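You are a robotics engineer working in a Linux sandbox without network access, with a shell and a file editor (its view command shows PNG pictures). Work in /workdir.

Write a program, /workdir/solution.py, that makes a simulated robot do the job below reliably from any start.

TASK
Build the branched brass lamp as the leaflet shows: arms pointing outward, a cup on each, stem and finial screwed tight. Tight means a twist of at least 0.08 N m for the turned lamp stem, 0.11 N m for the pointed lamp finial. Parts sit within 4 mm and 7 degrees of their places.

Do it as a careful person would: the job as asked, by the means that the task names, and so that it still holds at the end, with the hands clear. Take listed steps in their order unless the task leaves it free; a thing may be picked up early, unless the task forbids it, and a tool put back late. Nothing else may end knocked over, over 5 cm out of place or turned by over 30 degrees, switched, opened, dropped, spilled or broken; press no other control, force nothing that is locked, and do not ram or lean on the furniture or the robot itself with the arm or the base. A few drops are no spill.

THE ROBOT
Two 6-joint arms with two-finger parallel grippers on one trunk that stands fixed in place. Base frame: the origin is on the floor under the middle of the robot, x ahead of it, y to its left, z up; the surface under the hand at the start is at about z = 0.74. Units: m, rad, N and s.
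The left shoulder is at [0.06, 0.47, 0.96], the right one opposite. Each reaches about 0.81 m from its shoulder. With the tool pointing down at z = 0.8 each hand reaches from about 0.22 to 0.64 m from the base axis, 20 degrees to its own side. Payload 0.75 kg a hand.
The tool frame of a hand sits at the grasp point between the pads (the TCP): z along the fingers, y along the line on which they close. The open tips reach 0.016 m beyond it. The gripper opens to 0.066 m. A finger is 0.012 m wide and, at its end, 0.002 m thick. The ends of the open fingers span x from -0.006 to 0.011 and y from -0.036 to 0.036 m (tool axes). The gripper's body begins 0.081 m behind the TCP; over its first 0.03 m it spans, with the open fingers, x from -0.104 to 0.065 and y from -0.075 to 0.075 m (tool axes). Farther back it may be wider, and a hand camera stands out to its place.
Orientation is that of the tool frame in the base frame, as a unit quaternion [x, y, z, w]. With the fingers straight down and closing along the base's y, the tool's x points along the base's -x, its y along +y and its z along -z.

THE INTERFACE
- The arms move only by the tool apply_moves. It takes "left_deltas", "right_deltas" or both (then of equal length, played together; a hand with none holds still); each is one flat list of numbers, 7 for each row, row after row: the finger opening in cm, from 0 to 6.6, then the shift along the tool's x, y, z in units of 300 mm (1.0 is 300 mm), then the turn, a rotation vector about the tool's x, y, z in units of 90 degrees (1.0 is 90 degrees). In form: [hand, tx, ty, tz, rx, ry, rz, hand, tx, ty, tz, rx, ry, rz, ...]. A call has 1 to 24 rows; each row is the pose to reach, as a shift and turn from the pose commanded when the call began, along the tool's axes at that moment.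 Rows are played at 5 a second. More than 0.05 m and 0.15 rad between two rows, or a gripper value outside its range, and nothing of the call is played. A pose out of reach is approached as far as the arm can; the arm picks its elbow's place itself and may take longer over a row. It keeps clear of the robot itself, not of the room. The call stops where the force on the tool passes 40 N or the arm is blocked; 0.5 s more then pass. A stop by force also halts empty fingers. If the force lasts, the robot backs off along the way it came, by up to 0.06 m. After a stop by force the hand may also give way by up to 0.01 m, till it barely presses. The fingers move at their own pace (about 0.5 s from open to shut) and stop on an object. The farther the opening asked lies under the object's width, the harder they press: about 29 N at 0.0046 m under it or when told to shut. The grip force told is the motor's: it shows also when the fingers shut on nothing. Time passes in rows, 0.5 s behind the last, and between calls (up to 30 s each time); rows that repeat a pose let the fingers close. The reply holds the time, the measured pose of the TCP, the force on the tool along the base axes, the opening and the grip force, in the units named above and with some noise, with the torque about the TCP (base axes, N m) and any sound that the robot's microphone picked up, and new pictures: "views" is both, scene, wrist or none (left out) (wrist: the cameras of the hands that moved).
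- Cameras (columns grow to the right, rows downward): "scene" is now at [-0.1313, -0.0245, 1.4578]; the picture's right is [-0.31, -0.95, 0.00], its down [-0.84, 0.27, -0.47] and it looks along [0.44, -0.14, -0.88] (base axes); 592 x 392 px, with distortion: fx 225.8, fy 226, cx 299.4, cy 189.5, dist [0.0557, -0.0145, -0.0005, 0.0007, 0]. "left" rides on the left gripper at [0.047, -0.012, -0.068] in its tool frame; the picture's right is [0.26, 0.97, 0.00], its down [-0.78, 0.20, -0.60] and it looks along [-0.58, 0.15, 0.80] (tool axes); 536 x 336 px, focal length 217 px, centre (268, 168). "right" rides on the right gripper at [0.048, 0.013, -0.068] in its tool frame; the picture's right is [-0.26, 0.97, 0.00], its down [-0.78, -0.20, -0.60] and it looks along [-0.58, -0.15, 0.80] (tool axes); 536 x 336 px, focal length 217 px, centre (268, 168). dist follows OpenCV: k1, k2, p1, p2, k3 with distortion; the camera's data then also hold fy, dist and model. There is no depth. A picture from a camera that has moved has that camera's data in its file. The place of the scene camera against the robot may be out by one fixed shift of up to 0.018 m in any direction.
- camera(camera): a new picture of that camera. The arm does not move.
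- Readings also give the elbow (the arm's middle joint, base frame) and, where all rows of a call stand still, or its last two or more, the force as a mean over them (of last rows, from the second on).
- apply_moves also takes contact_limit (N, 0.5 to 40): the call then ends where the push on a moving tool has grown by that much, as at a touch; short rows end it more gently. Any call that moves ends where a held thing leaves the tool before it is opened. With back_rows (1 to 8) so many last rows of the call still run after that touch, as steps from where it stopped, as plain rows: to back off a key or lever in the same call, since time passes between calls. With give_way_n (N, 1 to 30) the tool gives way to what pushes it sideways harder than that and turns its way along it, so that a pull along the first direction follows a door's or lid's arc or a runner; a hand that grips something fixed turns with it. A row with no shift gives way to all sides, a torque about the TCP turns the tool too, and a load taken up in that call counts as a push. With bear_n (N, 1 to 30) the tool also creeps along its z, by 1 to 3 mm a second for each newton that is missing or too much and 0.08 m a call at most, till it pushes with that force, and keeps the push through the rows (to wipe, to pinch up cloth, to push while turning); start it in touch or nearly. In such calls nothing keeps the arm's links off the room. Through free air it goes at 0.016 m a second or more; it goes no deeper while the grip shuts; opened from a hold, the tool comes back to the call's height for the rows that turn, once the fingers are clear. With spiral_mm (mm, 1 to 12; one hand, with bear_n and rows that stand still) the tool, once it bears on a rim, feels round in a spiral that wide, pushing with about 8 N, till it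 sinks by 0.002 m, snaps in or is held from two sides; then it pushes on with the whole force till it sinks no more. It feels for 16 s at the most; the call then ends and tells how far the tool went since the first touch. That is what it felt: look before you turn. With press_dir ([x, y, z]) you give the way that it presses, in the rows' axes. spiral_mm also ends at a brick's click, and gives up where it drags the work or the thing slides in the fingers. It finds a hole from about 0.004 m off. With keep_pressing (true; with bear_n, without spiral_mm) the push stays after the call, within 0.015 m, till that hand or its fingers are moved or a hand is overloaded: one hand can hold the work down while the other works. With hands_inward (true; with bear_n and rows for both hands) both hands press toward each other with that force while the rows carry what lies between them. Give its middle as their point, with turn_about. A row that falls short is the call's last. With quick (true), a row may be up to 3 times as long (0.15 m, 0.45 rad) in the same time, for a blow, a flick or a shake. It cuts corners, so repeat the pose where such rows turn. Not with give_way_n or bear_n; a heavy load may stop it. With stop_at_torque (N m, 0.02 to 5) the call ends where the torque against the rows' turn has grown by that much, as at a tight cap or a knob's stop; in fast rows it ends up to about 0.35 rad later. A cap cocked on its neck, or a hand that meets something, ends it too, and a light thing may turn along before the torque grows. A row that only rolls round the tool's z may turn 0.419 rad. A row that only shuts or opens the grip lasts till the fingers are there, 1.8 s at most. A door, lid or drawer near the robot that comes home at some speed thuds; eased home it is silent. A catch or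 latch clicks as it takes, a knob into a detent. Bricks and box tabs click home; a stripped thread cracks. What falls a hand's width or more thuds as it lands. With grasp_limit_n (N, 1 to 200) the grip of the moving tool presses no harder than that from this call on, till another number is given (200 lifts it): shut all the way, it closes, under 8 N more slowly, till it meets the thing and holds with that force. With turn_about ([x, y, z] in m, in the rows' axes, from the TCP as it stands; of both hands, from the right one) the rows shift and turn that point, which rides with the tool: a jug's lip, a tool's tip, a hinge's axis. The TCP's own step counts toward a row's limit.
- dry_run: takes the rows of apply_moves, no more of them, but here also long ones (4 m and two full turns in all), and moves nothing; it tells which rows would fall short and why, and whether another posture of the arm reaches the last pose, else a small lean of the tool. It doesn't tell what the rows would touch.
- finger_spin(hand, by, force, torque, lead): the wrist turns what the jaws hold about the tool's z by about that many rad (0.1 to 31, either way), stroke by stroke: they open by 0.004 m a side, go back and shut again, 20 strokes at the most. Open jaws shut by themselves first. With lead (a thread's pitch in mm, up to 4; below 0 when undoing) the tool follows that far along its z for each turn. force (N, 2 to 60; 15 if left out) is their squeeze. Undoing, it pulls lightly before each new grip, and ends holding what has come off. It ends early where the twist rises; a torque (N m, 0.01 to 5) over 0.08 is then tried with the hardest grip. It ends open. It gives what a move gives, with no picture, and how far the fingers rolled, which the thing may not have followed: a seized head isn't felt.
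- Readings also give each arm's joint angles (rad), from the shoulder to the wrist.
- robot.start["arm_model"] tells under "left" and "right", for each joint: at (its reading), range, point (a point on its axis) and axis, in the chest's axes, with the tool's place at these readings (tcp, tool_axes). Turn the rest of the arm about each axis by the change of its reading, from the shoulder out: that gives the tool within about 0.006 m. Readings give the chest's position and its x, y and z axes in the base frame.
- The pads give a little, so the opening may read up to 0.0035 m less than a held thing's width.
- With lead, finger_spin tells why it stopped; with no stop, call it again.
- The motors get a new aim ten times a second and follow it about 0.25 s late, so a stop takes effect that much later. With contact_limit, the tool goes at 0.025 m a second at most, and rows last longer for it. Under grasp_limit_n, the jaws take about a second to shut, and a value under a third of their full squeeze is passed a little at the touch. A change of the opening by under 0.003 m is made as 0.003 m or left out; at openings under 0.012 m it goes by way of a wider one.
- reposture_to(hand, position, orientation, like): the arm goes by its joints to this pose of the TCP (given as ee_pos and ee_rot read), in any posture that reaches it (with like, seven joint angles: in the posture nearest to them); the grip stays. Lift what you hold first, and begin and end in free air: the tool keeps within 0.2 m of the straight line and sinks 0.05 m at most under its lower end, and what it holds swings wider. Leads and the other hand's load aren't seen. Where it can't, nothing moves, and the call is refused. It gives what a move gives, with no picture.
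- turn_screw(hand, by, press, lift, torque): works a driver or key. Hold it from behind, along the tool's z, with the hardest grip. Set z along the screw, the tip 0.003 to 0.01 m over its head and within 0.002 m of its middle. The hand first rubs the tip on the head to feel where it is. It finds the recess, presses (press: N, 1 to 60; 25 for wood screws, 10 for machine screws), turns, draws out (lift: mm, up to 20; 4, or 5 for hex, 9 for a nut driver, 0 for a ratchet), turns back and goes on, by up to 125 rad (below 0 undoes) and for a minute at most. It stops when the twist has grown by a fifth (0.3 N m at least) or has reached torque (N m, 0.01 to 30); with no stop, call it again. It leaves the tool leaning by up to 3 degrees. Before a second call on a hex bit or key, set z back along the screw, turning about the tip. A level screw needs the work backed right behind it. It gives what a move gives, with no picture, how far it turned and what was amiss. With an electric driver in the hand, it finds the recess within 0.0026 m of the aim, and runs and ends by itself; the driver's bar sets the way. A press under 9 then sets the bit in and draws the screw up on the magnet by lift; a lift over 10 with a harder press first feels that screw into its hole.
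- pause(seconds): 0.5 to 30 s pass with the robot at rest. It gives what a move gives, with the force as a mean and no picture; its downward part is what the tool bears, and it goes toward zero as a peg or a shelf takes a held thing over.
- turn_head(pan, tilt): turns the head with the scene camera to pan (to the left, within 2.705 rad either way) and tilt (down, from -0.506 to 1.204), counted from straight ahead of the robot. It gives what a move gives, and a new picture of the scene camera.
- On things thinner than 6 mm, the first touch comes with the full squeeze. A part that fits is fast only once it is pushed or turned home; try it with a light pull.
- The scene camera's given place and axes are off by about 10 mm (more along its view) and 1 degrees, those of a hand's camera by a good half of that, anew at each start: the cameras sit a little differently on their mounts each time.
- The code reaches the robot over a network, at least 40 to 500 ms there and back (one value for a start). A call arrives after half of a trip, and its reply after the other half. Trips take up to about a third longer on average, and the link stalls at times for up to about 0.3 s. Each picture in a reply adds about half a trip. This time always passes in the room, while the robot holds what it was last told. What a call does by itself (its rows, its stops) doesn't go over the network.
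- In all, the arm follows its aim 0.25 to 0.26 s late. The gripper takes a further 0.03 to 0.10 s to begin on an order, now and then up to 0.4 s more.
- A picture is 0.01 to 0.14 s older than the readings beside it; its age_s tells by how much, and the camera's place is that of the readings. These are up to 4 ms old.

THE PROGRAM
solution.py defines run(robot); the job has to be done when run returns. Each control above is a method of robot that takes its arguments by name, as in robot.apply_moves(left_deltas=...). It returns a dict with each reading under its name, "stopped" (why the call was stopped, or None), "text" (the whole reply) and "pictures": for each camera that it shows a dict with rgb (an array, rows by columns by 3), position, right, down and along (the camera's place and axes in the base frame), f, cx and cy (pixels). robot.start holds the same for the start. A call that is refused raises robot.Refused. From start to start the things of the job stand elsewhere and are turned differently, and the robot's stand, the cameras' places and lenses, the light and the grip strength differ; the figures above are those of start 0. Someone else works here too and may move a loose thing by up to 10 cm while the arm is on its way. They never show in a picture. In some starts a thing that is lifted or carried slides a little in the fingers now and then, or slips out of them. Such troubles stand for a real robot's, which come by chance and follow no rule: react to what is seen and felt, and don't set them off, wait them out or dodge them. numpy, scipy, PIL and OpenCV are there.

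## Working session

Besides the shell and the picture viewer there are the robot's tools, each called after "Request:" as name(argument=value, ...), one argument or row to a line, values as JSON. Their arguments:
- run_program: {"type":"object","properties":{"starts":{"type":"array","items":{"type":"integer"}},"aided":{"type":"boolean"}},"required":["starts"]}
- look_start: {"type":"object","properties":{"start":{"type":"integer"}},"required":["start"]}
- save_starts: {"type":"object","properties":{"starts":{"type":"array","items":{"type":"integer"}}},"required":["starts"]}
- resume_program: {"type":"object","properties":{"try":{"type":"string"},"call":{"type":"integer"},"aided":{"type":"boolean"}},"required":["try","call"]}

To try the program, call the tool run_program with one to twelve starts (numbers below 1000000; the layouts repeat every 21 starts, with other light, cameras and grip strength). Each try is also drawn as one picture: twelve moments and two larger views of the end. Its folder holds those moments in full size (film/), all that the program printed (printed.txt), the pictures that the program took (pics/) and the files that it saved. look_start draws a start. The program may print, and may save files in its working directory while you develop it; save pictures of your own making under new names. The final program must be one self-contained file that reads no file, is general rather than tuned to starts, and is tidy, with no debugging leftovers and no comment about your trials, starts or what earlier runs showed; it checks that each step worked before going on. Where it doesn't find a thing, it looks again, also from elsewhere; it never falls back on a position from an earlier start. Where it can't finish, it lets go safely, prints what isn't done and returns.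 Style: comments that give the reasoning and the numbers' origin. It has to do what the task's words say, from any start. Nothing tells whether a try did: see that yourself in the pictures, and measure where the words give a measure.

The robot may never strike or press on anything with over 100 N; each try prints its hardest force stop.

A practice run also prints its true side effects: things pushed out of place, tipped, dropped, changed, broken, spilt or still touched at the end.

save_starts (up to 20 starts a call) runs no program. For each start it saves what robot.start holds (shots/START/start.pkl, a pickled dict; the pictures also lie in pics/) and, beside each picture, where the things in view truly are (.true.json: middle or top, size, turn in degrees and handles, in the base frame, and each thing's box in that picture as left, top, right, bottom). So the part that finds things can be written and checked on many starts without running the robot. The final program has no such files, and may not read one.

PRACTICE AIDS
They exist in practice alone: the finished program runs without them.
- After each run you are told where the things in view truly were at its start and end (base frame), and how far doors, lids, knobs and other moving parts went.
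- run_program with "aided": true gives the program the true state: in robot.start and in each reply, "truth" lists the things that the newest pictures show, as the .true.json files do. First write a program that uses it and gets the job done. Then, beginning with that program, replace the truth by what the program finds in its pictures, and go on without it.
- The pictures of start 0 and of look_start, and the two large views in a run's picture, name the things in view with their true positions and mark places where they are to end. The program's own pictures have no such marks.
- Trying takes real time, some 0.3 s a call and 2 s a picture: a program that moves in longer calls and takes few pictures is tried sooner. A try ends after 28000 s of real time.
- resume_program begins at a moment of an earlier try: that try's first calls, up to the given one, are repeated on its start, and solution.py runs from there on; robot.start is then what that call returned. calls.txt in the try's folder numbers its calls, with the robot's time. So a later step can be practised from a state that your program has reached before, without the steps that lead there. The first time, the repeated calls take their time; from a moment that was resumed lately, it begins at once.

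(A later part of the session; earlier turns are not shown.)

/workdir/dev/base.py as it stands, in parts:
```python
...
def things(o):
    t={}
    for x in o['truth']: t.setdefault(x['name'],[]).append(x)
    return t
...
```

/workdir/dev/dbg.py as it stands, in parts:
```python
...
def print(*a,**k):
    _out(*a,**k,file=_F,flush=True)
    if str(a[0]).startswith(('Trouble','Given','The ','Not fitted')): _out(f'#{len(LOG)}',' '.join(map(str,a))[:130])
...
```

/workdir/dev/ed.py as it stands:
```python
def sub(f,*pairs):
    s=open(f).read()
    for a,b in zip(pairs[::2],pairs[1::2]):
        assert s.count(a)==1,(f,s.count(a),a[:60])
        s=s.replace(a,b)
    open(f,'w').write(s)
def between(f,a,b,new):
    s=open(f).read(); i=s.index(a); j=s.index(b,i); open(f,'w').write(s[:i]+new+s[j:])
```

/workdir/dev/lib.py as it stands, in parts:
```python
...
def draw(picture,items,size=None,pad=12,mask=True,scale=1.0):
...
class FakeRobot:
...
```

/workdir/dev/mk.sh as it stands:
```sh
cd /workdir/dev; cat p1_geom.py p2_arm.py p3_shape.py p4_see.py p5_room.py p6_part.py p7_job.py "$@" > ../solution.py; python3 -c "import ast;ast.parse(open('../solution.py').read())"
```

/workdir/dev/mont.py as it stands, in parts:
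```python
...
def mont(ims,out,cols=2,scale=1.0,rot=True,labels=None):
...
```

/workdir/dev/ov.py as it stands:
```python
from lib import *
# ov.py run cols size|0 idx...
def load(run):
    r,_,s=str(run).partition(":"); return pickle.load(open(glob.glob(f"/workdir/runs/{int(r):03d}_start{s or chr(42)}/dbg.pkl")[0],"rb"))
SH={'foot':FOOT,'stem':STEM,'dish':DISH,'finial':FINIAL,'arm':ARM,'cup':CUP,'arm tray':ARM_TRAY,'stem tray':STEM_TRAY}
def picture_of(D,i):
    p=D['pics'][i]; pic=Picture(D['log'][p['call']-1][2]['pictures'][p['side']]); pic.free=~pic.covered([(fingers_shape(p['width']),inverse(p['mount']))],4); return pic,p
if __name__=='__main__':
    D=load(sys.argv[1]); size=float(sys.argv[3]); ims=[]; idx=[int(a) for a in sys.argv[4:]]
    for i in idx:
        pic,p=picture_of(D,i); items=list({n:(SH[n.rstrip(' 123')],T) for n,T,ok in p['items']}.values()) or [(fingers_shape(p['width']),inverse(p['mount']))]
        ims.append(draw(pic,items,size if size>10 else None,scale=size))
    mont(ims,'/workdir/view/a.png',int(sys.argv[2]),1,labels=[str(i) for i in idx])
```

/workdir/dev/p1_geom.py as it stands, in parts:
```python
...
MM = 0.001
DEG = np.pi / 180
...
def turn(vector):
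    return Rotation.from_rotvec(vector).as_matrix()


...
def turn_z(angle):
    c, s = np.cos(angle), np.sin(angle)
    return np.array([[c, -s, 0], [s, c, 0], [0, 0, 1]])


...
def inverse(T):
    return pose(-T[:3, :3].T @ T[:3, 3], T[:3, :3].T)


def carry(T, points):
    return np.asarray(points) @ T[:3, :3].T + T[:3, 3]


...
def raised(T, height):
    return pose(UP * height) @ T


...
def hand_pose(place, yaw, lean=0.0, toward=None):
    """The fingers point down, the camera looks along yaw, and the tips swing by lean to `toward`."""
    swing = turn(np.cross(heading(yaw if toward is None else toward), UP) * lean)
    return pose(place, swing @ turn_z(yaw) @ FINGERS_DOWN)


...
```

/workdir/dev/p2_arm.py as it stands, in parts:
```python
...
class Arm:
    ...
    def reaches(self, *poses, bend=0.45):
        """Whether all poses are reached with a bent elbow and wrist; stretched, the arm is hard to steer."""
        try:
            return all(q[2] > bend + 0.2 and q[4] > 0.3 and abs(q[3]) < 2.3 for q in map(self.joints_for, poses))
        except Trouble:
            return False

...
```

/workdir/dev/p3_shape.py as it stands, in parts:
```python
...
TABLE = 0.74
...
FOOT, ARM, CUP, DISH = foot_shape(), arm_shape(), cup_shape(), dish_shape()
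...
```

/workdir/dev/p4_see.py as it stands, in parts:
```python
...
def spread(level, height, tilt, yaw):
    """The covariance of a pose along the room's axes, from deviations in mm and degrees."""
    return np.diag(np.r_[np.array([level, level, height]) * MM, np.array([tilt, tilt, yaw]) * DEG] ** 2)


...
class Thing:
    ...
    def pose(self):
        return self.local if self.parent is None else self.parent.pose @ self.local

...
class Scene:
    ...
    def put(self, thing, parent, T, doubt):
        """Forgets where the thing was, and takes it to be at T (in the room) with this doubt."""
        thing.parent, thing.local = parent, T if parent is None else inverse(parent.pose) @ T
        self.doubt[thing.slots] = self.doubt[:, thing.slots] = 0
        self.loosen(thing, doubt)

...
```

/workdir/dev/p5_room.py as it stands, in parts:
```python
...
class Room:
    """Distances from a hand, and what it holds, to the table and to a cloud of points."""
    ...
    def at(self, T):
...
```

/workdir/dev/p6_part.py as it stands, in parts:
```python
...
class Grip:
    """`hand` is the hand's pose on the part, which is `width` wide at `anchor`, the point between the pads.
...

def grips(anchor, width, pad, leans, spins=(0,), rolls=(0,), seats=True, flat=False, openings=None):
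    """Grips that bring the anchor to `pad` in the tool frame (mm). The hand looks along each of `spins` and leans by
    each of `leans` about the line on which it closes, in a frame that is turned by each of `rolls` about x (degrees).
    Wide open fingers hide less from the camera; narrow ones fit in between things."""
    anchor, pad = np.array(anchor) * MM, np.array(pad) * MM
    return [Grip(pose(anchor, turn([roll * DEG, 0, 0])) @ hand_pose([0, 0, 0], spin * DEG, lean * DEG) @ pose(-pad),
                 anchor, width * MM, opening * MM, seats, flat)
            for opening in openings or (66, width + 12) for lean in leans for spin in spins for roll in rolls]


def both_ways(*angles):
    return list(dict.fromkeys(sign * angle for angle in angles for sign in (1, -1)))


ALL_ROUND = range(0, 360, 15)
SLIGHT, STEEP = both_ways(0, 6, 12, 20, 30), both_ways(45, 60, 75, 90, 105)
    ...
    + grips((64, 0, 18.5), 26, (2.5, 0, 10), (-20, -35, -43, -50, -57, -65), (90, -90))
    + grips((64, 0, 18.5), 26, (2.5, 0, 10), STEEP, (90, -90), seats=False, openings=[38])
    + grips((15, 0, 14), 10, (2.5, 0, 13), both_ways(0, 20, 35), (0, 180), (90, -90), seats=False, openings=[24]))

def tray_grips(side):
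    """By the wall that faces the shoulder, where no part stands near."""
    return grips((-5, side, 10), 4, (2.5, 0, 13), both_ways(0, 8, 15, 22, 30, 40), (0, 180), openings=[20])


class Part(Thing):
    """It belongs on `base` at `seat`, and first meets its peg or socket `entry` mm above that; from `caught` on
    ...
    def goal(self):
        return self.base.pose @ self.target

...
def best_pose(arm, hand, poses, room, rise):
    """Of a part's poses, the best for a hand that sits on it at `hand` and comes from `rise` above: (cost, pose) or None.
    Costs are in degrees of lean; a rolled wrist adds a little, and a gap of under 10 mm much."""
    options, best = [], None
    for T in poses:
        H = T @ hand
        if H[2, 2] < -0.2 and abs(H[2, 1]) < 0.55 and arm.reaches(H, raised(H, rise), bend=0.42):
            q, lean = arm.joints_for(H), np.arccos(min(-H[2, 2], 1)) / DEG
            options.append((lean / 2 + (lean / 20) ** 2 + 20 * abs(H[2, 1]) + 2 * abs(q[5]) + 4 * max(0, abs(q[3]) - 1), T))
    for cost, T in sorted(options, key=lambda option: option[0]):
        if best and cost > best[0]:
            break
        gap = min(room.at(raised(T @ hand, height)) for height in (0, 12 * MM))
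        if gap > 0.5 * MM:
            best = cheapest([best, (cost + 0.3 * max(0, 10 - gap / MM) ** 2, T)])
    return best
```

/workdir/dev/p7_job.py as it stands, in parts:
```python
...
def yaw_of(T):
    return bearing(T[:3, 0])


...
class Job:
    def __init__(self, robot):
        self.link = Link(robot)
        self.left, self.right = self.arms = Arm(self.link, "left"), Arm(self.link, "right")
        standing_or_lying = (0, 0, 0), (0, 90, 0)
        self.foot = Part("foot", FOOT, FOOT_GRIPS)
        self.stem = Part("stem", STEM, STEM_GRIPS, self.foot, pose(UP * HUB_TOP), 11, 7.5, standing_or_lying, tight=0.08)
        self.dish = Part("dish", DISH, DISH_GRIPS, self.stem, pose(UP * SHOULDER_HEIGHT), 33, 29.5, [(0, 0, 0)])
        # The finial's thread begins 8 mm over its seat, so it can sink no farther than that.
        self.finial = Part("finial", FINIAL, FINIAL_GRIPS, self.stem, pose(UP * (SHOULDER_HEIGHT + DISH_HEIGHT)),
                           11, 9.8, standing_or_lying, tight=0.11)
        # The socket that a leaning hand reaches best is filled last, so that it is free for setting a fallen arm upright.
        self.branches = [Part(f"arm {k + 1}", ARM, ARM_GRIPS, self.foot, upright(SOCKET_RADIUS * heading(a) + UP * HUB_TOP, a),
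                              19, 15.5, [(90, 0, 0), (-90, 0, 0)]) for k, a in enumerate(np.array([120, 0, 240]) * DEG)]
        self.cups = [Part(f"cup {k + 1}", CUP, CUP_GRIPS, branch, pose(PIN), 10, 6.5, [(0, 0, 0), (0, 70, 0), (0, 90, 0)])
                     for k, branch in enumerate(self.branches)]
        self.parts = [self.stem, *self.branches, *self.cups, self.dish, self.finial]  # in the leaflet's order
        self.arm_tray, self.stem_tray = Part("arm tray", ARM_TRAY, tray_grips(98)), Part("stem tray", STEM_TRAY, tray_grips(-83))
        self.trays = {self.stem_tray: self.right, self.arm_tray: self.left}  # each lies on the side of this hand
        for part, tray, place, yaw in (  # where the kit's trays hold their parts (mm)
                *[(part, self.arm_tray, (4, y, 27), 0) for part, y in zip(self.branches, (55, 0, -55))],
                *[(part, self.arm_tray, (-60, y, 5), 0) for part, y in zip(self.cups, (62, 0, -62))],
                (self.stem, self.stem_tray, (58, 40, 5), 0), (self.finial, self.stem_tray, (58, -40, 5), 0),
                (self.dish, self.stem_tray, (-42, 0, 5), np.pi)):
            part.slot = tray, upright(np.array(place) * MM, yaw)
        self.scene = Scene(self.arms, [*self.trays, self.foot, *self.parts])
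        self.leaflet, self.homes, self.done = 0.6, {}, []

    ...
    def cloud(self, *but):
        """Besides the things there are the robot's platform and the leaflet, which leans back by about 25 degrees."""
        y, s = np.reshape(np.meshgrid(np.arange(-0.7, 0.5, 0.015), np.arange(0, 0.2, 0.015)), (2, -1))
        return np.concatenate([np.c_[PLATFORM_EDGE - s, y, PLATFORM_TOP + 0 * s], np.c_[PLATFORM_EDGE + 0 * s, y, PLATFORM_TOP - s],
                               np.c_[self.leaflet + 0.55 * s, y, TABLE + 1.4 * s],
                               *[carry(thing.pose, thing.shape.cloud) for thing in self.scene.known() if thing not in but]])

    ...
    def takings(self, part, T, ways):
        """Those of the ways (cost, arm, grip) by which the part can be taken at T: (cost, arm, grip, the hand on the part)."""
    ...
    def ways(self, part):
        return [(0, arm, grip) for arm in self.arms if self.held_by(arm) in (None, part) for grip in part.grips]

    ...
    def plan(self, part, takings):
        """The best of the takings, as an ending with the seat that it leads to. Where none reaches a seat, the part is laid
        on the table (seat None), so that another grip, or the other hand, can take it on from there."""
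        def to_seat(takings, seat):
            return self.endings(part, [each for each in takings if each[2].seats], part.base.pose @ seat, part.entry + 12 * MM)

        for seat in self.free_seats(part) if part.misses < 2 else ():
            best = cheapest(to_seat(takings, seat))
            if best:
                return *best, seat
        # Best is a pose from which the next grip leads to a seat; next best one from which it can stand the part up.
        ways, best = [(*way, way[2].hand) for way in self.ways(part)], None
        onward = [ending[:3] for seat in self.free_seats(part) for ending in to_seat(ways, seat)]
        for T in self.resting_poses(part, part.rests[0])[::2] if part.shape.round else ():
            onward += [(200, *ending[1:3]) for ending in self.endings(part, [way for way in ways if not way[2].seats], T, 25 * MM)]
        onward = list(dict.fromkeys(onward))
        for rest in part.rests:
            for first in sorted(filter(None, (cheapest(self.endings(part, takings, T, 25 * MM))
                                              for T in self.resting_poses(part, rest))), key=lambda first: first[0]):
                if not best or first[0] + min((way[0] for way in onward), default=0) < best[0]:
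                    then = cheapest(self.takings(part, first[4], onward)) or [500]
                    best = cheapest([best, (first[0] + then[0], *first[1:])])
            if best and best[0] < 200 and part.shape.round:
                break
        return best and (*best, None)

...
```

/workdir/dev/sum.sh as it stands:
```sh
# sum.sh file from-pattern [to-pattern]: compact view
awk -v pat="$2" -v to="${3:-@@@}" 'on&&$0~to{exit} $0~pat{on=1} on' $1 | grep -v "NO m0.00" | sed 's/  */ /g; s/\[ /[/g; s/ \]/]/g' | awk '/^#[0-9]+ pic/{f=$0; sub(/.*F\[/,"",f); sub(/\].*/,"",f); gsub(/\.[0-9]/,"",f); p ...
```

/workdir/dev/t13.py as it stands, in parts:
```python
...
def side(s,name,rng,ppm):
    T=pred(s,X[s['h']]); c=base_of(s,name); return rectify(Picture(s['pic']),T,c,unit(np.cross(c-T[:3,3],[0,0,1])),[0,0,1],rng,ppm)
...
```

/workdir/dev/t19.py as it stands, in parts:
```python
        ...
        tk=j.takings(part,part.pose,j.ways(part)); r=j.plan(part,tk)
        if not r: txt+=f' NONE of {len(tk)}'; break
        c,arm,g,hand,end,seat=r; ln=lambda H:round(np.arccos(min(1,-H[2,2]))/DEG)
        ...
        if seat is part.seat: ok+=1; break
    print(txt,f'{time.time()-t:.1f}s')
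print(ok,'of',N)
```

Request:
run_program(
  starts=[8,9,10,11],
  aided=true,
)

```text
start 8: the program ran to its end; ended at 770 s after 339 calls; force stops 0; side effects: none; picture: runs/036_start8/film.png
truly, at the start (base frame, m): brass lamp foot middle [0.528, -0.045, 0.783], turned -79.0 degrees; curved lamp arm middle [0.571, 0.216, 0.773], turned -2.0 degrees; small lamp cup middle [0.472, 0.226, 0.76], turned -92.0 degrees; curved lamp arm middle [0.57, 0.161, 0.773], turned -2.0 degrees; small lamp cup middle [0.47, 0.164, 0.76], turned -92.0 degrees; curved lamp arm middle [0.568, 0.106, 0.773], turned -2.0 degrees; small lamp cup middle [0.469, 0.103, 0.76], turned -92.0 degrees; five-spout lamp dish middle [0.498, -0.284, 0.756], turned -79.0 degrees; turned lamp stem middle [0.588, -0.225, 0.795], turned -79.0 degrees; pointed lamp finial middle [0.604, -0.303, 0.772], turned -79.0 degrees; lamp stem tray middle [0.539, -0.276, 0.748], turned -79.0 degrees; lamp arm tray middle [0.53, 0.163, 0.753], turned -92.0 degrees
truly, at the end (base frame, m): brass lamp foot middle [0.288, 0.006, 0.783], turned -68.0 degrees; curved lamp arm middle [0.28, -0.052, 0.821], turned -98.0 degrees; small lamp cup middle [0.453, 0.269, 0.76], turned -88.0 degrees; curved lamp arm middle [0.372, 0.227, 0.759], turned 38.0 degrees; small lamp cup middle [0.455, 0.208, 0.76], turned -88.0 degrees; curved lamp arm middle [0.556, 0.155, 0.773], turned 3.0 degrees; small lamp cup middle [0.457, 0.146, 0.76], turned -88.0 degrees; five-spout lamp dish middle [0.498, -0.284, 0.756], turned -79.0 degrees; turned lamp stem middle [0.288, 0.006, 0.866], turned -154.0 degrees; pointed lamp finial middle [0.603, -0.303, 0.772], turned -79.0 degrees; lamp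 stem tray middle [0.539, -0.276, 0.748], turned -79.0 degrees; lamp arm tray middle [0.515, 0.208, 0.753], turned -89.0 degrees
#46 Trouble: the foot wasn't where it was expected
#79 Trouble: (practice drop of stem at [366.1 -62.1 846.8] )
#79 Trouble: slipped
#255 Trouble: (practice drop of arm 2 at [333.1 201.3 856.9] )
#255 Trouble: slipped
#268 Trouble: no hand can take the arm 2 as it lies
#278 Trouble: no hand can take the arm 2 as it lies
#288 Trouble: no hand can take the arm 2 as it lies
#298 Trouble: no hand can take the arm 2 as it lies
#308 Trouble: no hand can take the arm 2 as it lies
#318 Trouble: no hand can take the arm 2 as it lies
#328 Trouble: no hand can take the arm 2 as it lies
#338 Given up, because the work doesn't get on.
#339 Not fitted: arm 2, arm 3, cup 1, cup 2, cup 3, dish, finial

start 9: the program ran to its end; ended at 1694 s after 677 calls; force stops 0; side effects: none; picture: runs/036_start9/film.png
truly, at the start (base frame, m): brass lamp foot middle [0.504, -0.013, 0.783], turned -110.0 degrees; curved lamp arm middle [0.559, 0.273, 0.773], turned 9.0 degrees; small lamp cup middle [0.459, 0.264, 0.76], turned -81.0 degrees; curved lamp arm middle [0.567, 0.219, 0.773], turned 9.0 degrees; small lamp cup middle [0.469, 0.203, 0.76], turned -81.0 degrees; curved lamp arm middle [0.576, 0.165, 0.773], turned 9.0 degrees; small lamp cup middle [0.479, 0.142, 0.76], turned -81.0 degrees; five-spout lamp dish middle [0.492, -0.255, 0.756], turned -90.0 degrees; turned lamp stem middle [0.592, -0.214, 0.795], turned -90.0 degrees; pointed lamp finial middle [0.592, -0.294, 0.772], turned -90.0 degrees; lamp arm tray middle [0.529, 0.213, 0.753], turned -81.0 degrees
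truly, at the end (base frame, m): brass lamp foot middle [0.287, 0.008, 0.783], turned -83.0 degrees; curved lamp arm middle [0.264, -0.046, 0.821], turned -113.0 degrees; small lamp cup middle [0.252, -0.072, 0.849], turned -108.0 degrees; curved lamp arm middle [0.252, 0.054, 0.821], turned 127.0 degrees; small lamp cup middle [0.234, 0.078, 0.849], turned -108.0 degrees; curved lamp arm middle [0.345, 0.015, 0.821], turned 7.0 degrees; small lamp cup middle [0.374, 0.019, 0.849], turned -100.0 degrees; five-spout lamp dish middle [0.286, 0.008, 0.894], turned 52.0 degrees; turned lamp stem middle [0.287, 0.008, 0.866], turned -45.0 degrees; pointed lamp finial middle [0.287, 0.008, 0.932], turned -62.0 degrees; lamp stem tray middle [0.533, -0.255, 0.748], turned -90.0 degrees; lamp arm tray middle [0.525, 0.234, 0.753], turned -87.0 degrees
#83 Trouble: (practice drop of stem at [ 506.1 -144.4  851.5] )
#83 Trouble: slipped
#227 Trouble: (practice drop of arm 2 at [500.9 236.6 856.1] )
#227 Trouble: slipped
#325 Trouble: (practice drop of cup 1 at [463.  295.3 802.3] )
#325 Trouble: slipped
#401 Trouble: the cup 2 isn't seen in the hand
#406 Trouble: the cup 2 isn't seen in the hand
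#485 Trouble: (practice drop of dish at [ 422.9 -161.6  935.7] )
#485 Trouble: slipped
#554 Trouble: (practice drop of finial at [ 402.7 -112.6  937.6] )
#554 Trouble: slipped
#677 The lamp is built.

start 10: the program ran to its end; ended at 1497 s after 678 calls; force stops 0; side effects: none; picture: runs/036_start10/film.png
truly, at the start (base frame, m): brass lamp foot middle [0.498, -0.126, 0.783], turned -120.0 degrees; curved lamp arm middle [0.572, 0.164, 0.773], turned -4.0 degrees; small lamp cup middle [0.473, 0.178, 0.76], turned -94.0 degrees; curved lamp arm middle [0.568, 0.109, 0.773], turned -4.0 degrees; small lamp cup middle [0.469, 0.116, 0.76], turned -94.0 degrees; curved lamp arm middle [0.565, 0.055, 0.773], turned -4.0 degrees; small lamp cup middle [0.465, 0.055, 0.76], turned -94.0 degrees; five-spout lamp dish middle [0.494, -0.365, 0.756], turned -95.0 degrees; turned lamp stem middle [0.597, -0.333, 0.795], turned -95.0 degrees; pointed lamp finial middle [0.59, -0.413, 0.772], turned -95.0 degrees; lamp arm tray middle [0.529, 0.112, 0.753], turned -94.0 degrees; lamp stem tray middle [0.536, -0.368, 0.748], turned -95.0 degrees
truly, at the end (base frame, m): brass lamp foot middle [0.277, 0.013, 0.783], turned -81.0 degrees; curved lamp arm middle [0.256, -0.042, 0.821], turned -111.0 degrees; small lamp cup middle [0.246, -0.069, 0.849], turned -120.0 degrees; curved lamp arm middle [0.24, 0.058, 0.821], turned 129.0 degrees; small lamp cup middle [0.221, 0.081, 0.849], turned -117.0 degrees; curved lamp arm middle [0.334, 0.022, 0.821], turned 9.0 degrees; small lamp cup middle [0.363, 0.027, 0.849], turned -108.0 degrees; five-spout lamp dish middle [0.277, 0.013, 0.894], turned -78.0 degrees; turned lamp stem middle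 [0.277, 0.013, 0.866], turned -15.0 degrees; pointed lamp finial middle [0.277, 0.013, 0.932], turned -43.0 degrees; lamp stem tray middle [0.531, -0.37, 0.748], turned -94.0 degrees; lamp arm tray middle [0.524, 0.121, 0.753], turned -94.0 degrees
#87 Trouble: (practice drop of stem at [ 486.7 -208.9  848.1] )
#87 Trouble: slipped
#281 Trouble: (practice drop of arm 3 at [419.8  94.2 857.2] )
#281 Trouble: slipped
#403 Trouble: (practice drop of cup 3 at [452.2 145.7 868.7] )
#403 Trouble: slipped
#462 Trouble: (practice drop of dish at [296.5 -12.5 928.5] )
#462 Trouble: slipped
#535 Trouble: (practice drop of finial at [ 594.6 -411.6  799.4] )
#535 Trouble: slipped
#678 The lamp is built.

start 11: the program ran to its end; ended at 765 s after 335 calls; force stops 0; side effects: none; picture: runs/036_start11/film.png
truly, at the start (base frame, m): brass lamp foot middle [0.511, -0.047, 0.783], turned -74.0 degrees; curved lamp arm middle [0.576, 0.226, 0.773], turned -3.0 degrees; small lamp cup middle [0.477, 0.237, 0.76], turned -93.0 degrees; curved lamp arm middle [0.574, 0.172, 0.773], turned -3.0 degrees; small lamp cup middle [0.475, 0.176, 0.76], turned -93.0 degrees; curved lamp arm middle [0.572, 0.117, 0.773], turned -3.0 degrees; small lamp cup middle [0.472, 0.114, 0.76], turned -93.0 degrees; five-spout lamp dish middle [0.498, -0.297, 0.756], turned -97.0 degrees; turned lamp stem middle [0.602, -0.269, 0.795], turned -97.0 degrees; pointed lamp finial middle [0.593, -0.349, 0.772], turned -97.0 degrees; lamp arm tray middle [0.535, 0.173, 0.753], turned -93.0 degrees; lamp stem tray middle [0.54, -0.302, 0.748], turned -97.0 degrees
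truly, at the end (base frame, m): brass lamp foot middle [0.294, 0.01, 0.783], turned -89.0 degrees; curved lamp arm middle [0.266, -0.041, 0.821], turned -119.0 degrees; small lamp cup middle [0.373, 0.357, 0.76], turned -73.0 degrees; curved lamp arm middle [0.332, 0.294, 0.756], turned -123.0 degrees; small lamp cup middle [0.369, 0.287, 0.76], turned -85.0 degrees; curved lamp arm middle [0.474, 0.243, 0.773], turned 6.0 degrees; small lamp cup middle [0.375, 0.226, 0.76], turned -84.0 degrees; five-spout lamp dish middle [0.498, -0.297, 0.756], turned -97.0 degrees; turned lamp stem middle [0.294, 0.01, 0.866], turned -65.0 degrees; pointed lamp finial middle [0.592, -0.349, 0.772], turned -97.0 degrees; lamp arm tray middle [0.429, 0.294, 0.753], turned -84.0 degrees; lamp stem tray middle [0.54, -0.302, 0.748], turned -97.0 degrees
#71 Trouble: (practice drop of stem at [ 573.2 -250.8  850.2] )
#71 Trouble: slipped
#232 Trouble: (practice drop of arm 2 at [317.2 156.2 858.3] )
#232 Trouble: slipped
#274 Trouble: no hand can take the arm 2 as it lies
#284 Trouble: no hand can take the arm 2 as it lies
#294 Trouble: no hand can take the arm 2 as it lies
#304 Trouble: no hand can take the arm 2 as it lies
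#314 Trouble: no hand can take the arm 2 as it lies
#324 Trouble: no hand can take the arm 2 as it lies
#334 Given up, because the work doesn't get on.
#335 Not fitted: arm 2, arm 3, cup 1, cup 2, cup 3, dish, finial
```

```bash
cd /workdir; sh dev/sum.sh runs/036_start8/dbg.txt "^Trouble: slipped@@|^#255|== #255" "^#279" | cut -c1-150 | head -50; echo; echo ======; sh dev/sum.sh runs/036_start11/dbg.txt "== #232" "^#276" | head -70
```

```text
== #255 recover cpu52
== #258 search arm 2 cpu52
#260 pic79 F4, -2, -2 | arm tray ok m0.62 err[-3.6 1. 0.5] tilt 0
#262 pic80 F4, -3, -1 | arm tray ok m0.72 err[-3.6 1.1 0.5] tilt 0
#264 pic81 F-2, 3, -0 | arm tray ok m0.69 err[-3.3 1. 0.5] tilt 0
 judged 0.90 at[369.1 226.8 759.3] tilt165
 judged 0.87 at[368. 226.5 760.2] tilt164
 judged 0.68 at[370.5 223.2 753.2] tilt45
 judged 0.56 at[371.2 223.1 751.8] tilt17
 judged 0.67 at[370.3 223.2 753.2] tilt46
 judged 0.87 at[367.1 228.2 763.4] tilt167
 judged 0.58 at[369.8 223.5 755.4] tilt14
 judged 0.55 at[369.3 224.8 757.2] tilt48
 judged 0.49 at[369.5 220.3 748.5] tilt136
 judged 0.62 at[371.1 232. 767.2] tilt165
== #264 confirm arm 2 cpu57
#266 pic82 F-2, 1, 1 | arm 2 ok m0.82 err[-2.5 0. 1.2] tilt 164
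#268 pic83 F-4, 2, -0 | arm 2 ok m0.89 err[-2.4 -0.2 1.1] tilt 164
== #268 pick arm 2 cpu58
 plan none of 0
Trouble: no hand can take the arm 2 as it lies
== #268 recover cpu58
== #268 search arm 2 cpu58
#270 pic84 F1, -0, -3 | arm tray ok m0.61 err[-3.4 1.1 0.5] tilt 0
#272 pic85 F4, -2, -1 | arm tray ok m0.72 err[-3.5 1.1 0.5] tilt 0
#274 pic86 F-1, 3, 0 | arm tray ok m0.68 err[-3.5 1.1 0.5] tilt 0
 judged 0.90 at[368.6 227.3 759.6] tilt163
 judged 0.89 at[368.5 227.3 759.8] tilt163
 judged 0.73 at[370.3 223.1 753.1] tilt51
 judged 0.86 at[368.6 227.2 759.5] tilt163
 judged 0.56 at[372.3 222.8 750.5] tilt18
 judged 0.70 at[370.2 223.4 753.3] tilt51
 judged 0.66 at[371.1 223.2 750.7] tilt44
 judged 0.46 at[368.3 225.5 756.9] tilt141
 judged 0.55 at[364.9 222. 752.8] tilt29
 judged 0.62 at[370.8 223.6 751.9] tilt47
 judged 0.89 at[368.7 227.2 759.2] tilt164
== #274 confirm arm 2 cpu63
#276 pic87 F-3, 2, 1 | arm 2 ok m0.80 err[-2. 0.5 -0.2] tilt 164
#278 pic88 F-4, 2, -0 | arm 2 ok m0.91 err[-2.1 0.2 0.1] tilt 164
== #278 pick arm 2 cpu64
 plan none of 0
Trouble: no hand can take the arm 2 as it lies
== #278 recover cpu64
== #278 search arm 2 cpu64
#280 pic89 F1, -0, -4 | arm tray ok m0.64 err[-3.9 1.2 0.5] tilt 0
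#282 pic90 F3, -2, -1 | arm tray ok m0.70 err[-4. 1.2 0.5] tilt 0
#284 pic91 F-2, 3, -0 | arm tray ok m0.69 err[-4. 1.2 0.5] tilt 0
 judged 0.87 at[368.3 227.2 759.] tilt164

======

== #232 recover cpu26
== #235 search arm 2 cpu26
#237 pic72 F4, -4, -1 | foot ok m0.83 err[-5.2 -2.8 0.7] tilt 0 yaw-0
#239 pic73 F4, -4, -1 | foot ok m0.89 err[-4.3 -2.2 0.7] tilt 0 yaw-0 | cup 1 NO m0.82
#241 pic74 F-2, 5, -0 | foot ok m0.94 err[-4.1 -2.4 0.7] tilt 0 yaw-0
 judged 0.81 at[419.3 221.6 754.3] tilt106
 judged 0.64 at[422.9 230. 752.2] tilt92
 judged 0.84 at[418.5 221.6 755.3] tilt106
 judged 0.77 at[418.2 221.9 755.9] tilt99
 judged 0.49 at[415.7 225. 754.4] tilt140
 judged 0.74 at[420. 221.4 753.7] tilt116
 judged 0.55 at[419.6 230.1 757.2] tilt24
 judged 0.54 at[419. 224.6 755.2] tilt81
 judged 0.57 at[408. 221.6 768.5] tilt146
 judged 0.60 at[423.5 220.2 762.6] tilt43
== #241 confirm arm 2 cpu31
#243 pic75 F-3, 3, 0 | arm tray ok m0.68 err[-3.4 -4.3 0.4] tilt 0
#245 pic76 F-4, 3, -0 | arm tray ok m0.67 err[-3.5 -4.3 0.5] tilt 0
== #245 pick arm 2 cpu32
 plan none of 0
== #245 slide arm tray cpu32
#247 pic77 F-6, 1, 1 | arm tray ok m0.69 err[-3.3 -3.7 0.5] tilt 0
#250 pic78 F0, 0, 1 | arm tray ok m0.61 err[-3.4 -3.4 0.5] tilt 0
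== #258 find arm tray cpu33
#260 pic79 F0, 0, -3 | arm tray ok m0.79 err[-3.8 -3.8 0.5] tilt 0
== #260 pick arm 2 cpu33
 plan none of 0
== #260 slide arm tray cpu34
#262 pic80 F-5, 1, 1 | arm tray ok m0.68 err[-2.9 -3. 0.5] tilt 0
#264 pic81 F1, -1, 3 | arm tray ok m0.61 err[-2.9 -2.9 0.5] tilt 0
== #272 find arm tray cpu34
#274 pic82 F0, -1, -3 | arm tray ok m0.80 err[-4.5 -3.4 0.5] tilt 0
== #274 pick arm 2 cpu34
 plan none of 0
Trouble: no hand can take the arm 2 as it lies
== #274 recover cpu35
== #274 search arm 2 cpu35
```

```bash
cd /workdir/dev; python3 - <<'EOF'
from ov import *
ims=[]
for run,idx in (('36:8',(82,83)),('36:11',(75,76,85,86))):
    D=load(run)
    for i in idx:
        pic,p=picture_of(D,i); items=[(ARM,T) for n,T,ok in p['items'] if n=='arm 2'][-1:]
        if items: ims.append(draw(pic,items,380,pad=40))
mont(ims,'/workdir/view/a.png',3,1)
EOF
```

```text
(no output)
```

View /workdir/view/a.png

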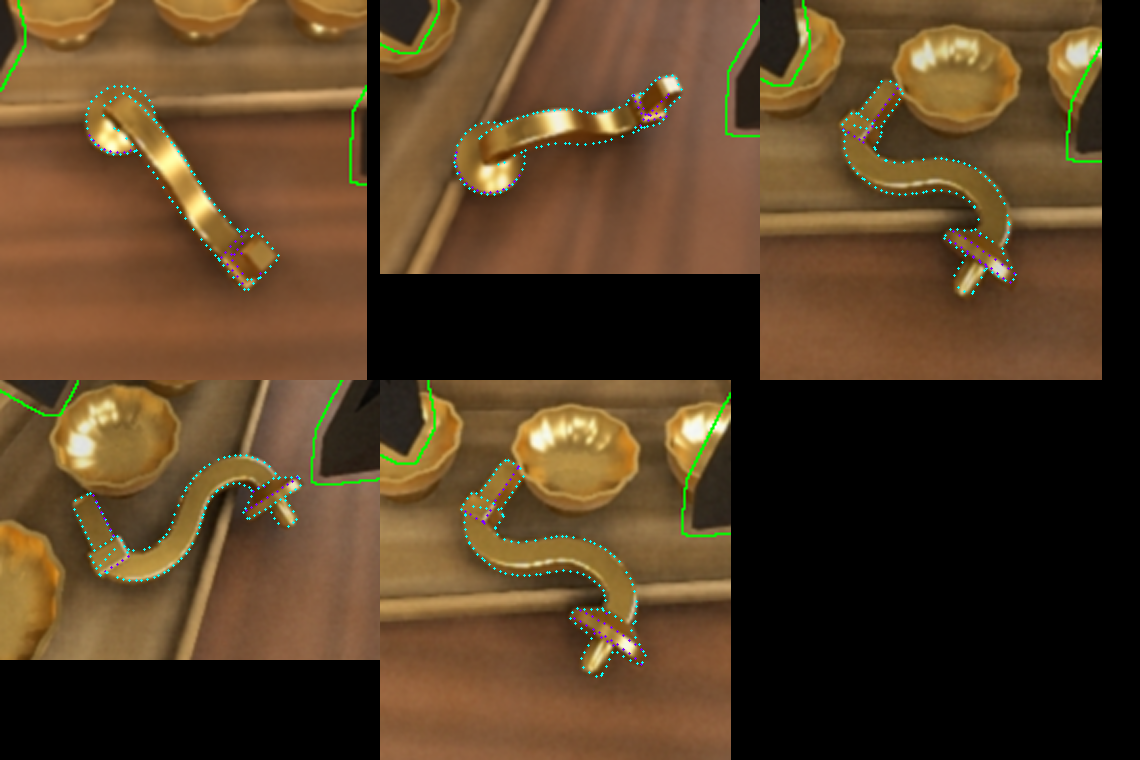

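```bash
cd /workdir/dev; cat > sc.py <<'EOF'
from ov import *
def scene_of(run,i,D=None):
    """Job with the things as known at picture i (plus those checked in it)"""
    D=D or load(run); p=D['pics'][i]; j=Job(FakeRobot(D['start'])); z=spread(0,0,0,0); K=dict(p['known'])
    for t in j.scene.things:
        if t.name in K:
            par=None
            if t in j.parts:
                if t.base.known and np.linalg.norm(K[t.name][:3,3]-t.goal[:3,3])<.005: par=t.base; j.done.append(t)
                else: par=next((tr for tr in j.trays if (abs(carry(inverse(tr.pose),carry(K[t.name],t.shape.middle)))<tr.shape.high)[:2].all()),None)
            j.scene.put(t,par,K[t.name],z)
    j.leaflet=.67
    return j
def chain(j,part,n=5):
    txt=''; t=time.time(); ok=False
    for k in range(n):
        tk=j.takings(part,part.pose,j.ways(part)); r=j.plan(part,tk)
        if not r: txt+=f' NONE of {len(tk)}'; break
        c,arm,g,hand,end,seat=r; ln=lambda H:round(np.arccos(min(1,-H[2,2]))/DEG)
        txt+=f" [{len(tk)}] {arm.side[0]} c{c:.0f} g{part.grips.index(g)} {ln(part.pose@hand)}/{ln(end@hand)}>{'T%.0f'%(np.arccos(np.clip(end[2,2],-1,1))/DEG) if seat is None else 'S' if seat is part.seat else 'spare'}"
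        if seat is None and part.shape is ARM and abs(end[2,1])>.3 and abs(end[2,1])<.8:
            R=turn_z(yaw_of(end))@turn([np.sign(end[2,1])*90*DEG,0,0]); end=pose(np.r_[carry(end,ARM.middle)[:2]-R[:2]@ARM.middle,TABLE-(ARM.cloud@R[2]).min()],R)
        j.scene.put(part,None,end,spread(0,0,0,0))
        if seat is part.seat: ok=True; break
    return ok,txt+f' {time.time()-t:.1f}s'
if __name__=='__main__':
    for a in sys.argv[1:]:
        run,i,name=a.split(','); j=scene_of(run,int(i)); part=next(p for p in j.parts if p.name==name); print(a,*chain(j,part))
EOF
python3 - <<'EOF'
from sc import *
j=scene_of('36:11',76); part=j.branches[1]; T=part.pose; cloud=j.cloud(part); own=carry(T,ARM.cloud)
for k,g in enumerate(part.grips):
    H=T@g.hand
    if H[2,2]<-.2 and abs(H[2,1])<.55 and g.opening<.06:
        print(k,(g.anchor*1e3).round(),g.opening,round(np.arccos(-H[2,2])/DEG),j.left.reaches(H,raised(H,.043),bend=.42),round(Room(cloud,g.opening).at(H)*1e3,1),round(Room(own,g.opening).at(H)*1e3,1))
EOF
```

```text
28 [64.  0. 18.] 0.038 74 False -37.6 -37.6
30 [64.  0. 18.] 0.038 66 False -25.1 -25.1
32 [64.  0. 18.] 0.038 59 False -13.6 -13.6
34 [64.  0. 18.] 0.038 52 False -1.9 -1.9
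36 [64.  0. 18.] 0.038 44 False -1.8 -1.8
39 [64.  0. 18.] 0.038 64 False -46.4 -46.4
40 [64.  0. 18.] 0.038 64 False -21.8 -21.8
43 [64.  0. 18.] 0.038 49 False -9.0 -9.0
44 [64.  0. 18.] 0.038 49 False -1.8 -1.8
47 [64.  0. 18.] 0.038 34 False -1.6 -1.6
48 [64.  0. 18.] 0.038 34 False -1.6 -1.6
51 [64.  0. 18.] 0.038 20 False -0.7 -0.7
52 [64.  0. 18.] 0.038 20 False -0.7 -0.7
55 [64.  0. 18.] 0.038 6 False -0.6 0.6
56 [64.  0. 18.] 0.038 6 True -0.6 -0.9
59 [15.  0. 14.] 0.024 20 False -3.1 -2.3
61 [15.  0. 14.] 0.024 20 False -2.9 -2.3
63 [15.  0. 14.] 0.024 31 True -4.1 -4.1
65 [15.  0. 14.] 0.024 24 True -3.2 -3.2
67 [15.  0. 14.] 0.024 24 True -3.2 -3.2
69 [15.  0. 14.] 0.024 31 True -4.1 -4.1
71 [15.  0. 14.] 0.024 44 True -5.0 -5.0
73 [15.  0. 14.] 0.024 35 True -4.4 -4.4
75 [15.  0. 14.] 0.024 35 True -4.4 -4.4
77 [15.  0. 14.] 0.024 44 True -5.0 -5.0
```

```bash
cd /workdir; for s in 9 10; do echo start $s; grep -E "^==|plan|Trouble" runs/036_start$s/dbg.txt | awk '/practice drop/{on=1;n=0} on{print; n++} /== .* (screw|pick)/&&n>14{on=0}' | grep -vE "lower|recover|slipped|insert|confirm|deliver" | sed 's/  */ /g; s/cpu.*//' | cut -c1-110 | head -48; done
```

```text
start 9
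Trouble: (practice drop of stem at [ 506.1 -144.4 851.5] )
== #86 search stem 
== #96 pick stem 
 plan 24 -> right cost0 grip0 open66 lean 0/0 to seat [284.6 13.9 816. ] tilt0 
 plan 1 -> right cost0 grip0 open66 lean 0/0 to seat [284.6 13.7 815.9] tilt0 
== #132 screw stem 
== #175 pick arm 1 
 plan 21 -> left cost14 grip0 open66 lean 0/0 to seat [278.5 -9.1 815.9] tilt0 
 plan 1 -> left cost5 grip0 open66 lean 1/0 to seat [278.9 -9.3 815.9] tilt0 
== #214 pick arm 2 
Trouble: (practice drop of arm 2 at [500.9 236.6 856.1] )
== #230 search arm 2 
== #240 pick arm 2 
 plan 22 -> left cost17 grip0 open66 lean 8/0 to seat [274.2 28. 815.9] tilt0 
 plan 1 -> left cost1 grip0 open66 lean 8/1 to seat [274.3 27.9 815.9] tilt0 
== #276 pick arm 3 
 plan 16 -> left cost12 grip0 open66 lean 0/0 to seat [310.2 13.4 816. ] tilt0 
 plan 1 -> left cost5 grip0 open66 lean 1/2 to seat [309.9 13.6 816.1] tilt0 
== #312 pick cup 1 
Trouble: (practice drop of cup 1 at [463. 295.3 802.3] )
== #328 search cup 1 
== #338 pick cup 1 
 plan 24 -> left cost4 grip0 open66 lean 1/1 to seat [254.8 -69.5 834.6] tilt1 
 plan 1 -> left cost0 grip0 open66 lean 1/1 to seat [254.7 -69.4 834.6] tilt1 
== #369 pick cup 2 
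 plan 22 -> left cost2 grip0 open66 lean 2/1 to seat [236.2 78.7 834.8] tilt1 
 plan 1 -> left cost1 grip0 open66 lean 1/2 to seat [236.2 78.8 834.8] tilt1 
Trouble: the cup 2 isn't seen in the hand
 plan 1 -> left cost3 grip0 open66 lean 2/4 to seat [235.8 78.4 834.2] tilt1 
Trouble: the cup 2 isn't seen in the hand
 plan 1 -> left cost4 grip0 open66 lean 6/4 to table [290. 150. 740.] tilt0 
== #412 pick cup 2 
Trouble: (practice drop of dish at [ 422.9 -161.6 935.7] )
== #488 search dish 
== #498 pick dish 
 plan 10 -> right cost30 grip11 open34 lean 15/6 to seat [289.2 8.9 882.7] tilt0 
 plan 1 -> right cost3 grip11 open34 lean 15/6 to seat [289. 8.8 882.7] tilt0 
== #543 pick finial 
 plan 24 -> right cost2 grip0 open66 lean 1/0 to seat [289.6 9. 904.7] tilt0 
 plan 1 -> right cost1 grip0 open66 lean 1/1 to seat [289.6 9.1 904.7] tilt0 
Trouble: (practice drop of finial at [ 402.7 -112.6 937.6] )
== #557 search finial 
== #567 pick finial 
 plan 24 -> right cost0 grip0 open66 lean 0/0 to seat [290.1 9.3 904.8] tilt0 
 plan 1 -> right cost1 grip0 open66 lean 0/1 to seat [290.1 9.3 904.8] tilt0 
== #594 screw finial 
== #672 review 
start 10
Trouble: (practice drop of stem at [ 486.7 -208.9 848.1] )
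== #90 search stem 
== #100 pick stem 
 plan 20 -> right cost54 grip19 open66 lean 37/45 to table [ 290. -150. 740.] tilt0 
 plan 1 -> right cost28 grip19 open66 lean 37/45 to table [ 290. -150. 740.] tilt0 
== #117 pick stem 
 plan 32 -> right cost1 grip0 open66 lean 1/0 to seat [281.3 13.8 816. ] tilt0 
 plan 1 -> right cost0 grip0 open66 lean 1/1 to seat [281.4 13.9 816. ] tilt0 
== #143 screw stem 
Trouble: (practice drop of arm 3 at [419.8 94.2 857.2] )
== #284 search arm 3 
== #294 pick arm 3 
 plan 13 -> left cost16 grip0 open66 lean 15/0 to seat [303.9 16.6 815.9] tilt0 
 plan 1 -> left cost4 grip0 open66 lean 15/0 to seat [303.9 16.6 815.9] tilt0 
== #329 pick cup 1 
 plan 24 -> left cost2 grip0 open66 lean 1/1 to seat [251.6 -68.1 834.4] tilt1 
 plan 1 -> left cost1 grip0 open66 lean 0/2 to seat [251.6 -68.1 834.4] tilt1 
== #364 pick cup 2 
Trouble: (practice drop of cup 3 at [452.2 145.7 868.7] )
== #406 search cup 3 
== #416 pick cup 3 
 plan 24 -> left cost4 grip0 open66 lean 4/1 to seat [368.8 26.2 834.5] tilt1 
 plan 1 -> left cost2 grip0 open66 lean 2/3 to seat [368.7 26.3 834.5] tilt1 
== #448 pick dish 
 plan 9 -> right cost16 grip9 open34 lean 1/0 to seat [283.2 11.2 882.8] tilt0 
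 plan 1 -> right cost0 grip9 open34 lean 0/0 to seat [283.2 11.2 882.8] tilt0 
Trouble: (practice drop of dish at [296.5 -12.5 928.5] )
== #465 search dish 
== #475 pick dish 
 plan 10 -> right cost16 grip9 open34 lean 0/0 to seat [281.9 11. 882.8] tilt0 
 plan 1 -> right cost0 grip9 open34 lean 0/0 to seat [281.7 10.9 882.8] tilt0 
== #524 pick finial 
 plan 24 -> right cost1 grip0 open66 lean 0/0 to seat [281.8 11.2 904.8] tilt0 
 plan 1 -> right cost1 grip0 open66 lean 1/1 to seat [281.9 11.2 904.8] tilt0 
Trouble: (practice drop of finial at [ 594.6 -411.6 799.4] )
== #538 search finial 
== #548 pick finial 
 plan 24 -> right cost1 grip0 open66 lean 0/0 to seat [282. 11.3 904.7] tilt0 
 plan 1 -> right cost1 grip0 open66 lean 1/1 to seat [282. 11.3 904.7] tilt0 
== #578 screw finial 
== #655 slide arm tray 
== #670 find arm tray 
== #672 review 
```

```bash
cd /workdir/dev; grep -n "def hand_pose" -A8 p1_geom.py; grep -n "JOINT_LOW\b.*=" -A1 p1_geom.py; python3 - <<'EOF'
from ed import *
between('p6_part.py','def grips(anchor','def both_ways','''def grips(anchor, width, pad, leans, spins=(0,), frames=((0, 0),), seats=True, flat=False, openings=None):
    """Grips that bring the anchor to `pad` in the tool frame (mm). The hand looks along each of `spins` and leans by
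    each of `leans` about the line on which it closes, in each of `frames`: turns about y and then x (degrees).
    Wide open fingers hide less from the camera; narrow ones fit in between things."""
    anchor, pad = np.array(anchor) * MM, np.array(pad) * MM
    frames = [pose(anchor, turn([0, pitch * DEG, 0]) @ turn([roll * DEG, 0, 0])) for pitch, roll in frames]
    return [Grip(frame @ hand_pose([0, 0, 0], spin * DEG, lean * DEG) @ pose(-pad), anchor, width * MM, opening * MM, seats, flat)
            for opening in openings or (66, width + 12) for lean in leans for spin in spins for frame in frames]


''')
between('p6_part.py','''    + grips((64, 0, 18.5), 26, (2.5, 0, 10), STEEP''','''def tray_grips''','''    # However else it lies, its disc, its tenon or some stretch of its square bar can be had, to lay it down better.
    + grips((64, 0, 18.5), 26, (2.5, 0, 12), ALL_ROUND, (90, -90), seats=False, openings=[36])
    + [grip for x, z, slope, width in ((30, 7.9, 38, 10), (15, 14.1, 0, 10), (48, -0.4, 0, 10), (0, -8, 90, 8))
       for grip in grips((x, 0, z), width, (2.5, 0, 13), ALL_ROUND, (0, 180), ((slope, 0), (slope, 90)), seats=False, openings=[20])])


''')
sub('p6_part.py','''        if gap > 0.5 * MM:
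''','''        if gap > -1 * MM:  # the hand's boxes are a little larger than it is
''','''cost + 0.3 * max(0, 10 - gap / MM) ** 2, T''','''cost + 0.3 * max(0, 10 - gap / MM) ** 2 + 40 * max(0, 1 - gap / MM), T''')
sub('p7_job.py','''        self.branches = [Part(''','''        # An arm stands on tenon and bar, pitched by 16 degrees, or lies on its side; let go askew, it tips onto its side.
        rests = (0, 16, 0), (90, 0, 0), (-90, 0, 0), (150, 0, 0), (-150, 0, 0)
        self.branches = [Part(''','''19, 15.5, [(90, 0, 0), (-90, 0, 0)])''','''19, 15.5, rests)''')
sub('p7_job.py','''        ways, best = [(*way, way[2].hand) for way in self.ways(part)], None
''','''        ways, best = [(*way, way[2].hand) for way in self.ways(part)], None
        takings = sorted(takings, key=lambda taking: taking[0])[:24]
''')
EOF
python3 sc.py "36:11,76,arm 2" "36:8,83,arm 2"
```

```text
81:def hand_pose(place, yaw, lean=0.0, toward=None):
82-    """The fingers point down, the camera looks along yaw, and the tips swing by lean to `toward`."""
83-    swing = turn(np.cross(heading(yaw if toward is None else toward), UP) * lean)
84-    return pose(place, swing @ turn_z(yaw) @ FINGERS_DOWN)
85-
86-
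87-# ----------------------------------------------------------------------------
88-# Kinematics: the link lengths and joint ranges are those of the robot's arm model
89-# ----------------------------------------------------------------------------
96:JOINT_LOW = np.array([-3.054, -1.815, 0.035, -3.054, -1.832, -3.054])
97-JOINT_HIGH = np.array([3.054, 1.221, 3.106, 3.054, 2.199, 3.054])
36:11,76,arm 2 False  NONE of 0 0.7s
36:8,83,arm 2 True  [51] l c532 g439 22/0>T150 [23] l c97 g45 45/47>T16 [60] l c15 g0 16/0>S 10.2s
```

```bash
cd /workdir/dev; python3 - <<'EOF'
from sc import *
j=scene_of('36:11',76); part=j.branches[1]; T=part.pose; cloud=j.cloud(part); own=carry(T,ARM.cloud)
print(T, own[:,2].min(), j.arm_tray.pose[:3,3])
D=load('36:11'); print([x for x in D['log'][244][2]['truth'] if 'curved' in x['name']])
R=[]
for k,g in enumerate(part.grips):
    H=T@g.hand
    if H[2,2]<-.2 and abs(H[2,1])<.55 and g.opening<.06:
        R.append((round(Room(np.r_[cloud,own],g.opening).at(H)*1e3,1),k,(g.anchor*1e3).round(),round(np.arccos(-H[2,2])/DEG),j.left.reaches(H,raised(H,.043),bend=.42),[round(Room(c,g.opening).at(H)*1e3,1) for c in (cloud,own,own[:1]*0)]))
for r in sorted(R,key=lambda r:-r[0])[:16]: print(*r)
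EOF
```

```text
[[-0.58 -0.22 -0.78  0.45]
 [-0.81  0.25  0.53  0.25]
 [ 0.08  0.94 -0.33  0.75]
 [ 0.    0.    0.    1.  ]] 0.7362224906386113 [0.52 0.21 0.74]
[{'name': 'curved lamp arm', 'centre': [0.266, -0.041, 0.821], 'size': [0.083, 0.026, 0.049], 'yaw': -119.0, 'tilt': 1, 'foot_top_z': [0.795, 0.846]}, {'name': 'curved lamp arm', 'centre': [0.422, 0.225, 0.756], 'size': [0.083, 0.026, 0.049], 'yaw': -127.0, 'tilt': 105, 'foot_top_z': [0.733, 0.78]}, {'name': 'curved lamp arm', 'centre': [0.561, 0.166, 0.773], 'size': [0.083, 0.026, 0.049], 'yaw': 3.0, 'tilt': 0, 'foot_top_z': [0.748, 0.797]}]
-1.3 78 [64.  0. 18.] 49 False [np.float64(-1.3), np.float64(-0.4), np.float64(-0.4)]
-1.4 49 [64.  0. 18.] 34 False [np.float64(-1.4), np.float64(0.2), np.float64(0.2)]
-1.4 76 [64.  0. 18.] 34 False [np.float64(-1.4), np.float64(0.2), np.float64(0.2)]
-1.6 51 [64.  0. 18.] 20 False [np.float64(-1.6), np.float64(1.2), np.float64(1.2)]
-1.6 74 [64.  0. 18.] 20 False [np.float64(-1.6), np.float64(0.3), np.float64(1.2)]
-1.6 233 [15.  0. 14.] 20 False [np.float64(-1.6), np.float64(-1.6), np.float64(-1.6)]
-1.7 329 [48.  0. -0.] 20 True [np.float64(-1.7), np.float64(-0.8), np.float64(5.8)]
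-1.7 331 [48.  0. -0.] 21 True [np.float64(-1.2), np.float64(-1.7), np.float64(5.4)]
-1.8 36 [64.  0. 18.] 44 False [np.float64(-1.8), np.float64(-1.8), np.float64(-1.8)]
-1.9 34 [64.  0. 18.] 52 False [np.float64(-1.9), np.float64(-1.9), np.float64(-1.9)]
-1.9 53 [64.  0. 18.] 6 False [np.float64(-1.9), np.float64(0.7), np.float64(2.7)]
-1.9 72 [64.  0. 18.] 6 True [np.float64(-1.9), np.float64(0.1), np.float64(2.7)]
-2.0 55 [64.  0. 18.] 12 False [np.float64(-2.0), np.float64(0.1), np.float64(2.0)]
-2.0 70 [64.  0. 18.] 12 True [np.float64(-2.0), np.float64(-1.3), np.float64(2.0)]
-2.0 141 [30.  0.  8.] 33 True [np.float64(-2.0), np.float64(0.9), np.float64(0.9)]
-2.3 231 [15.  0. 14.] 20 False [np.float64(-2.3), np.float64(-1.6), np.float64(-1.6)]
```

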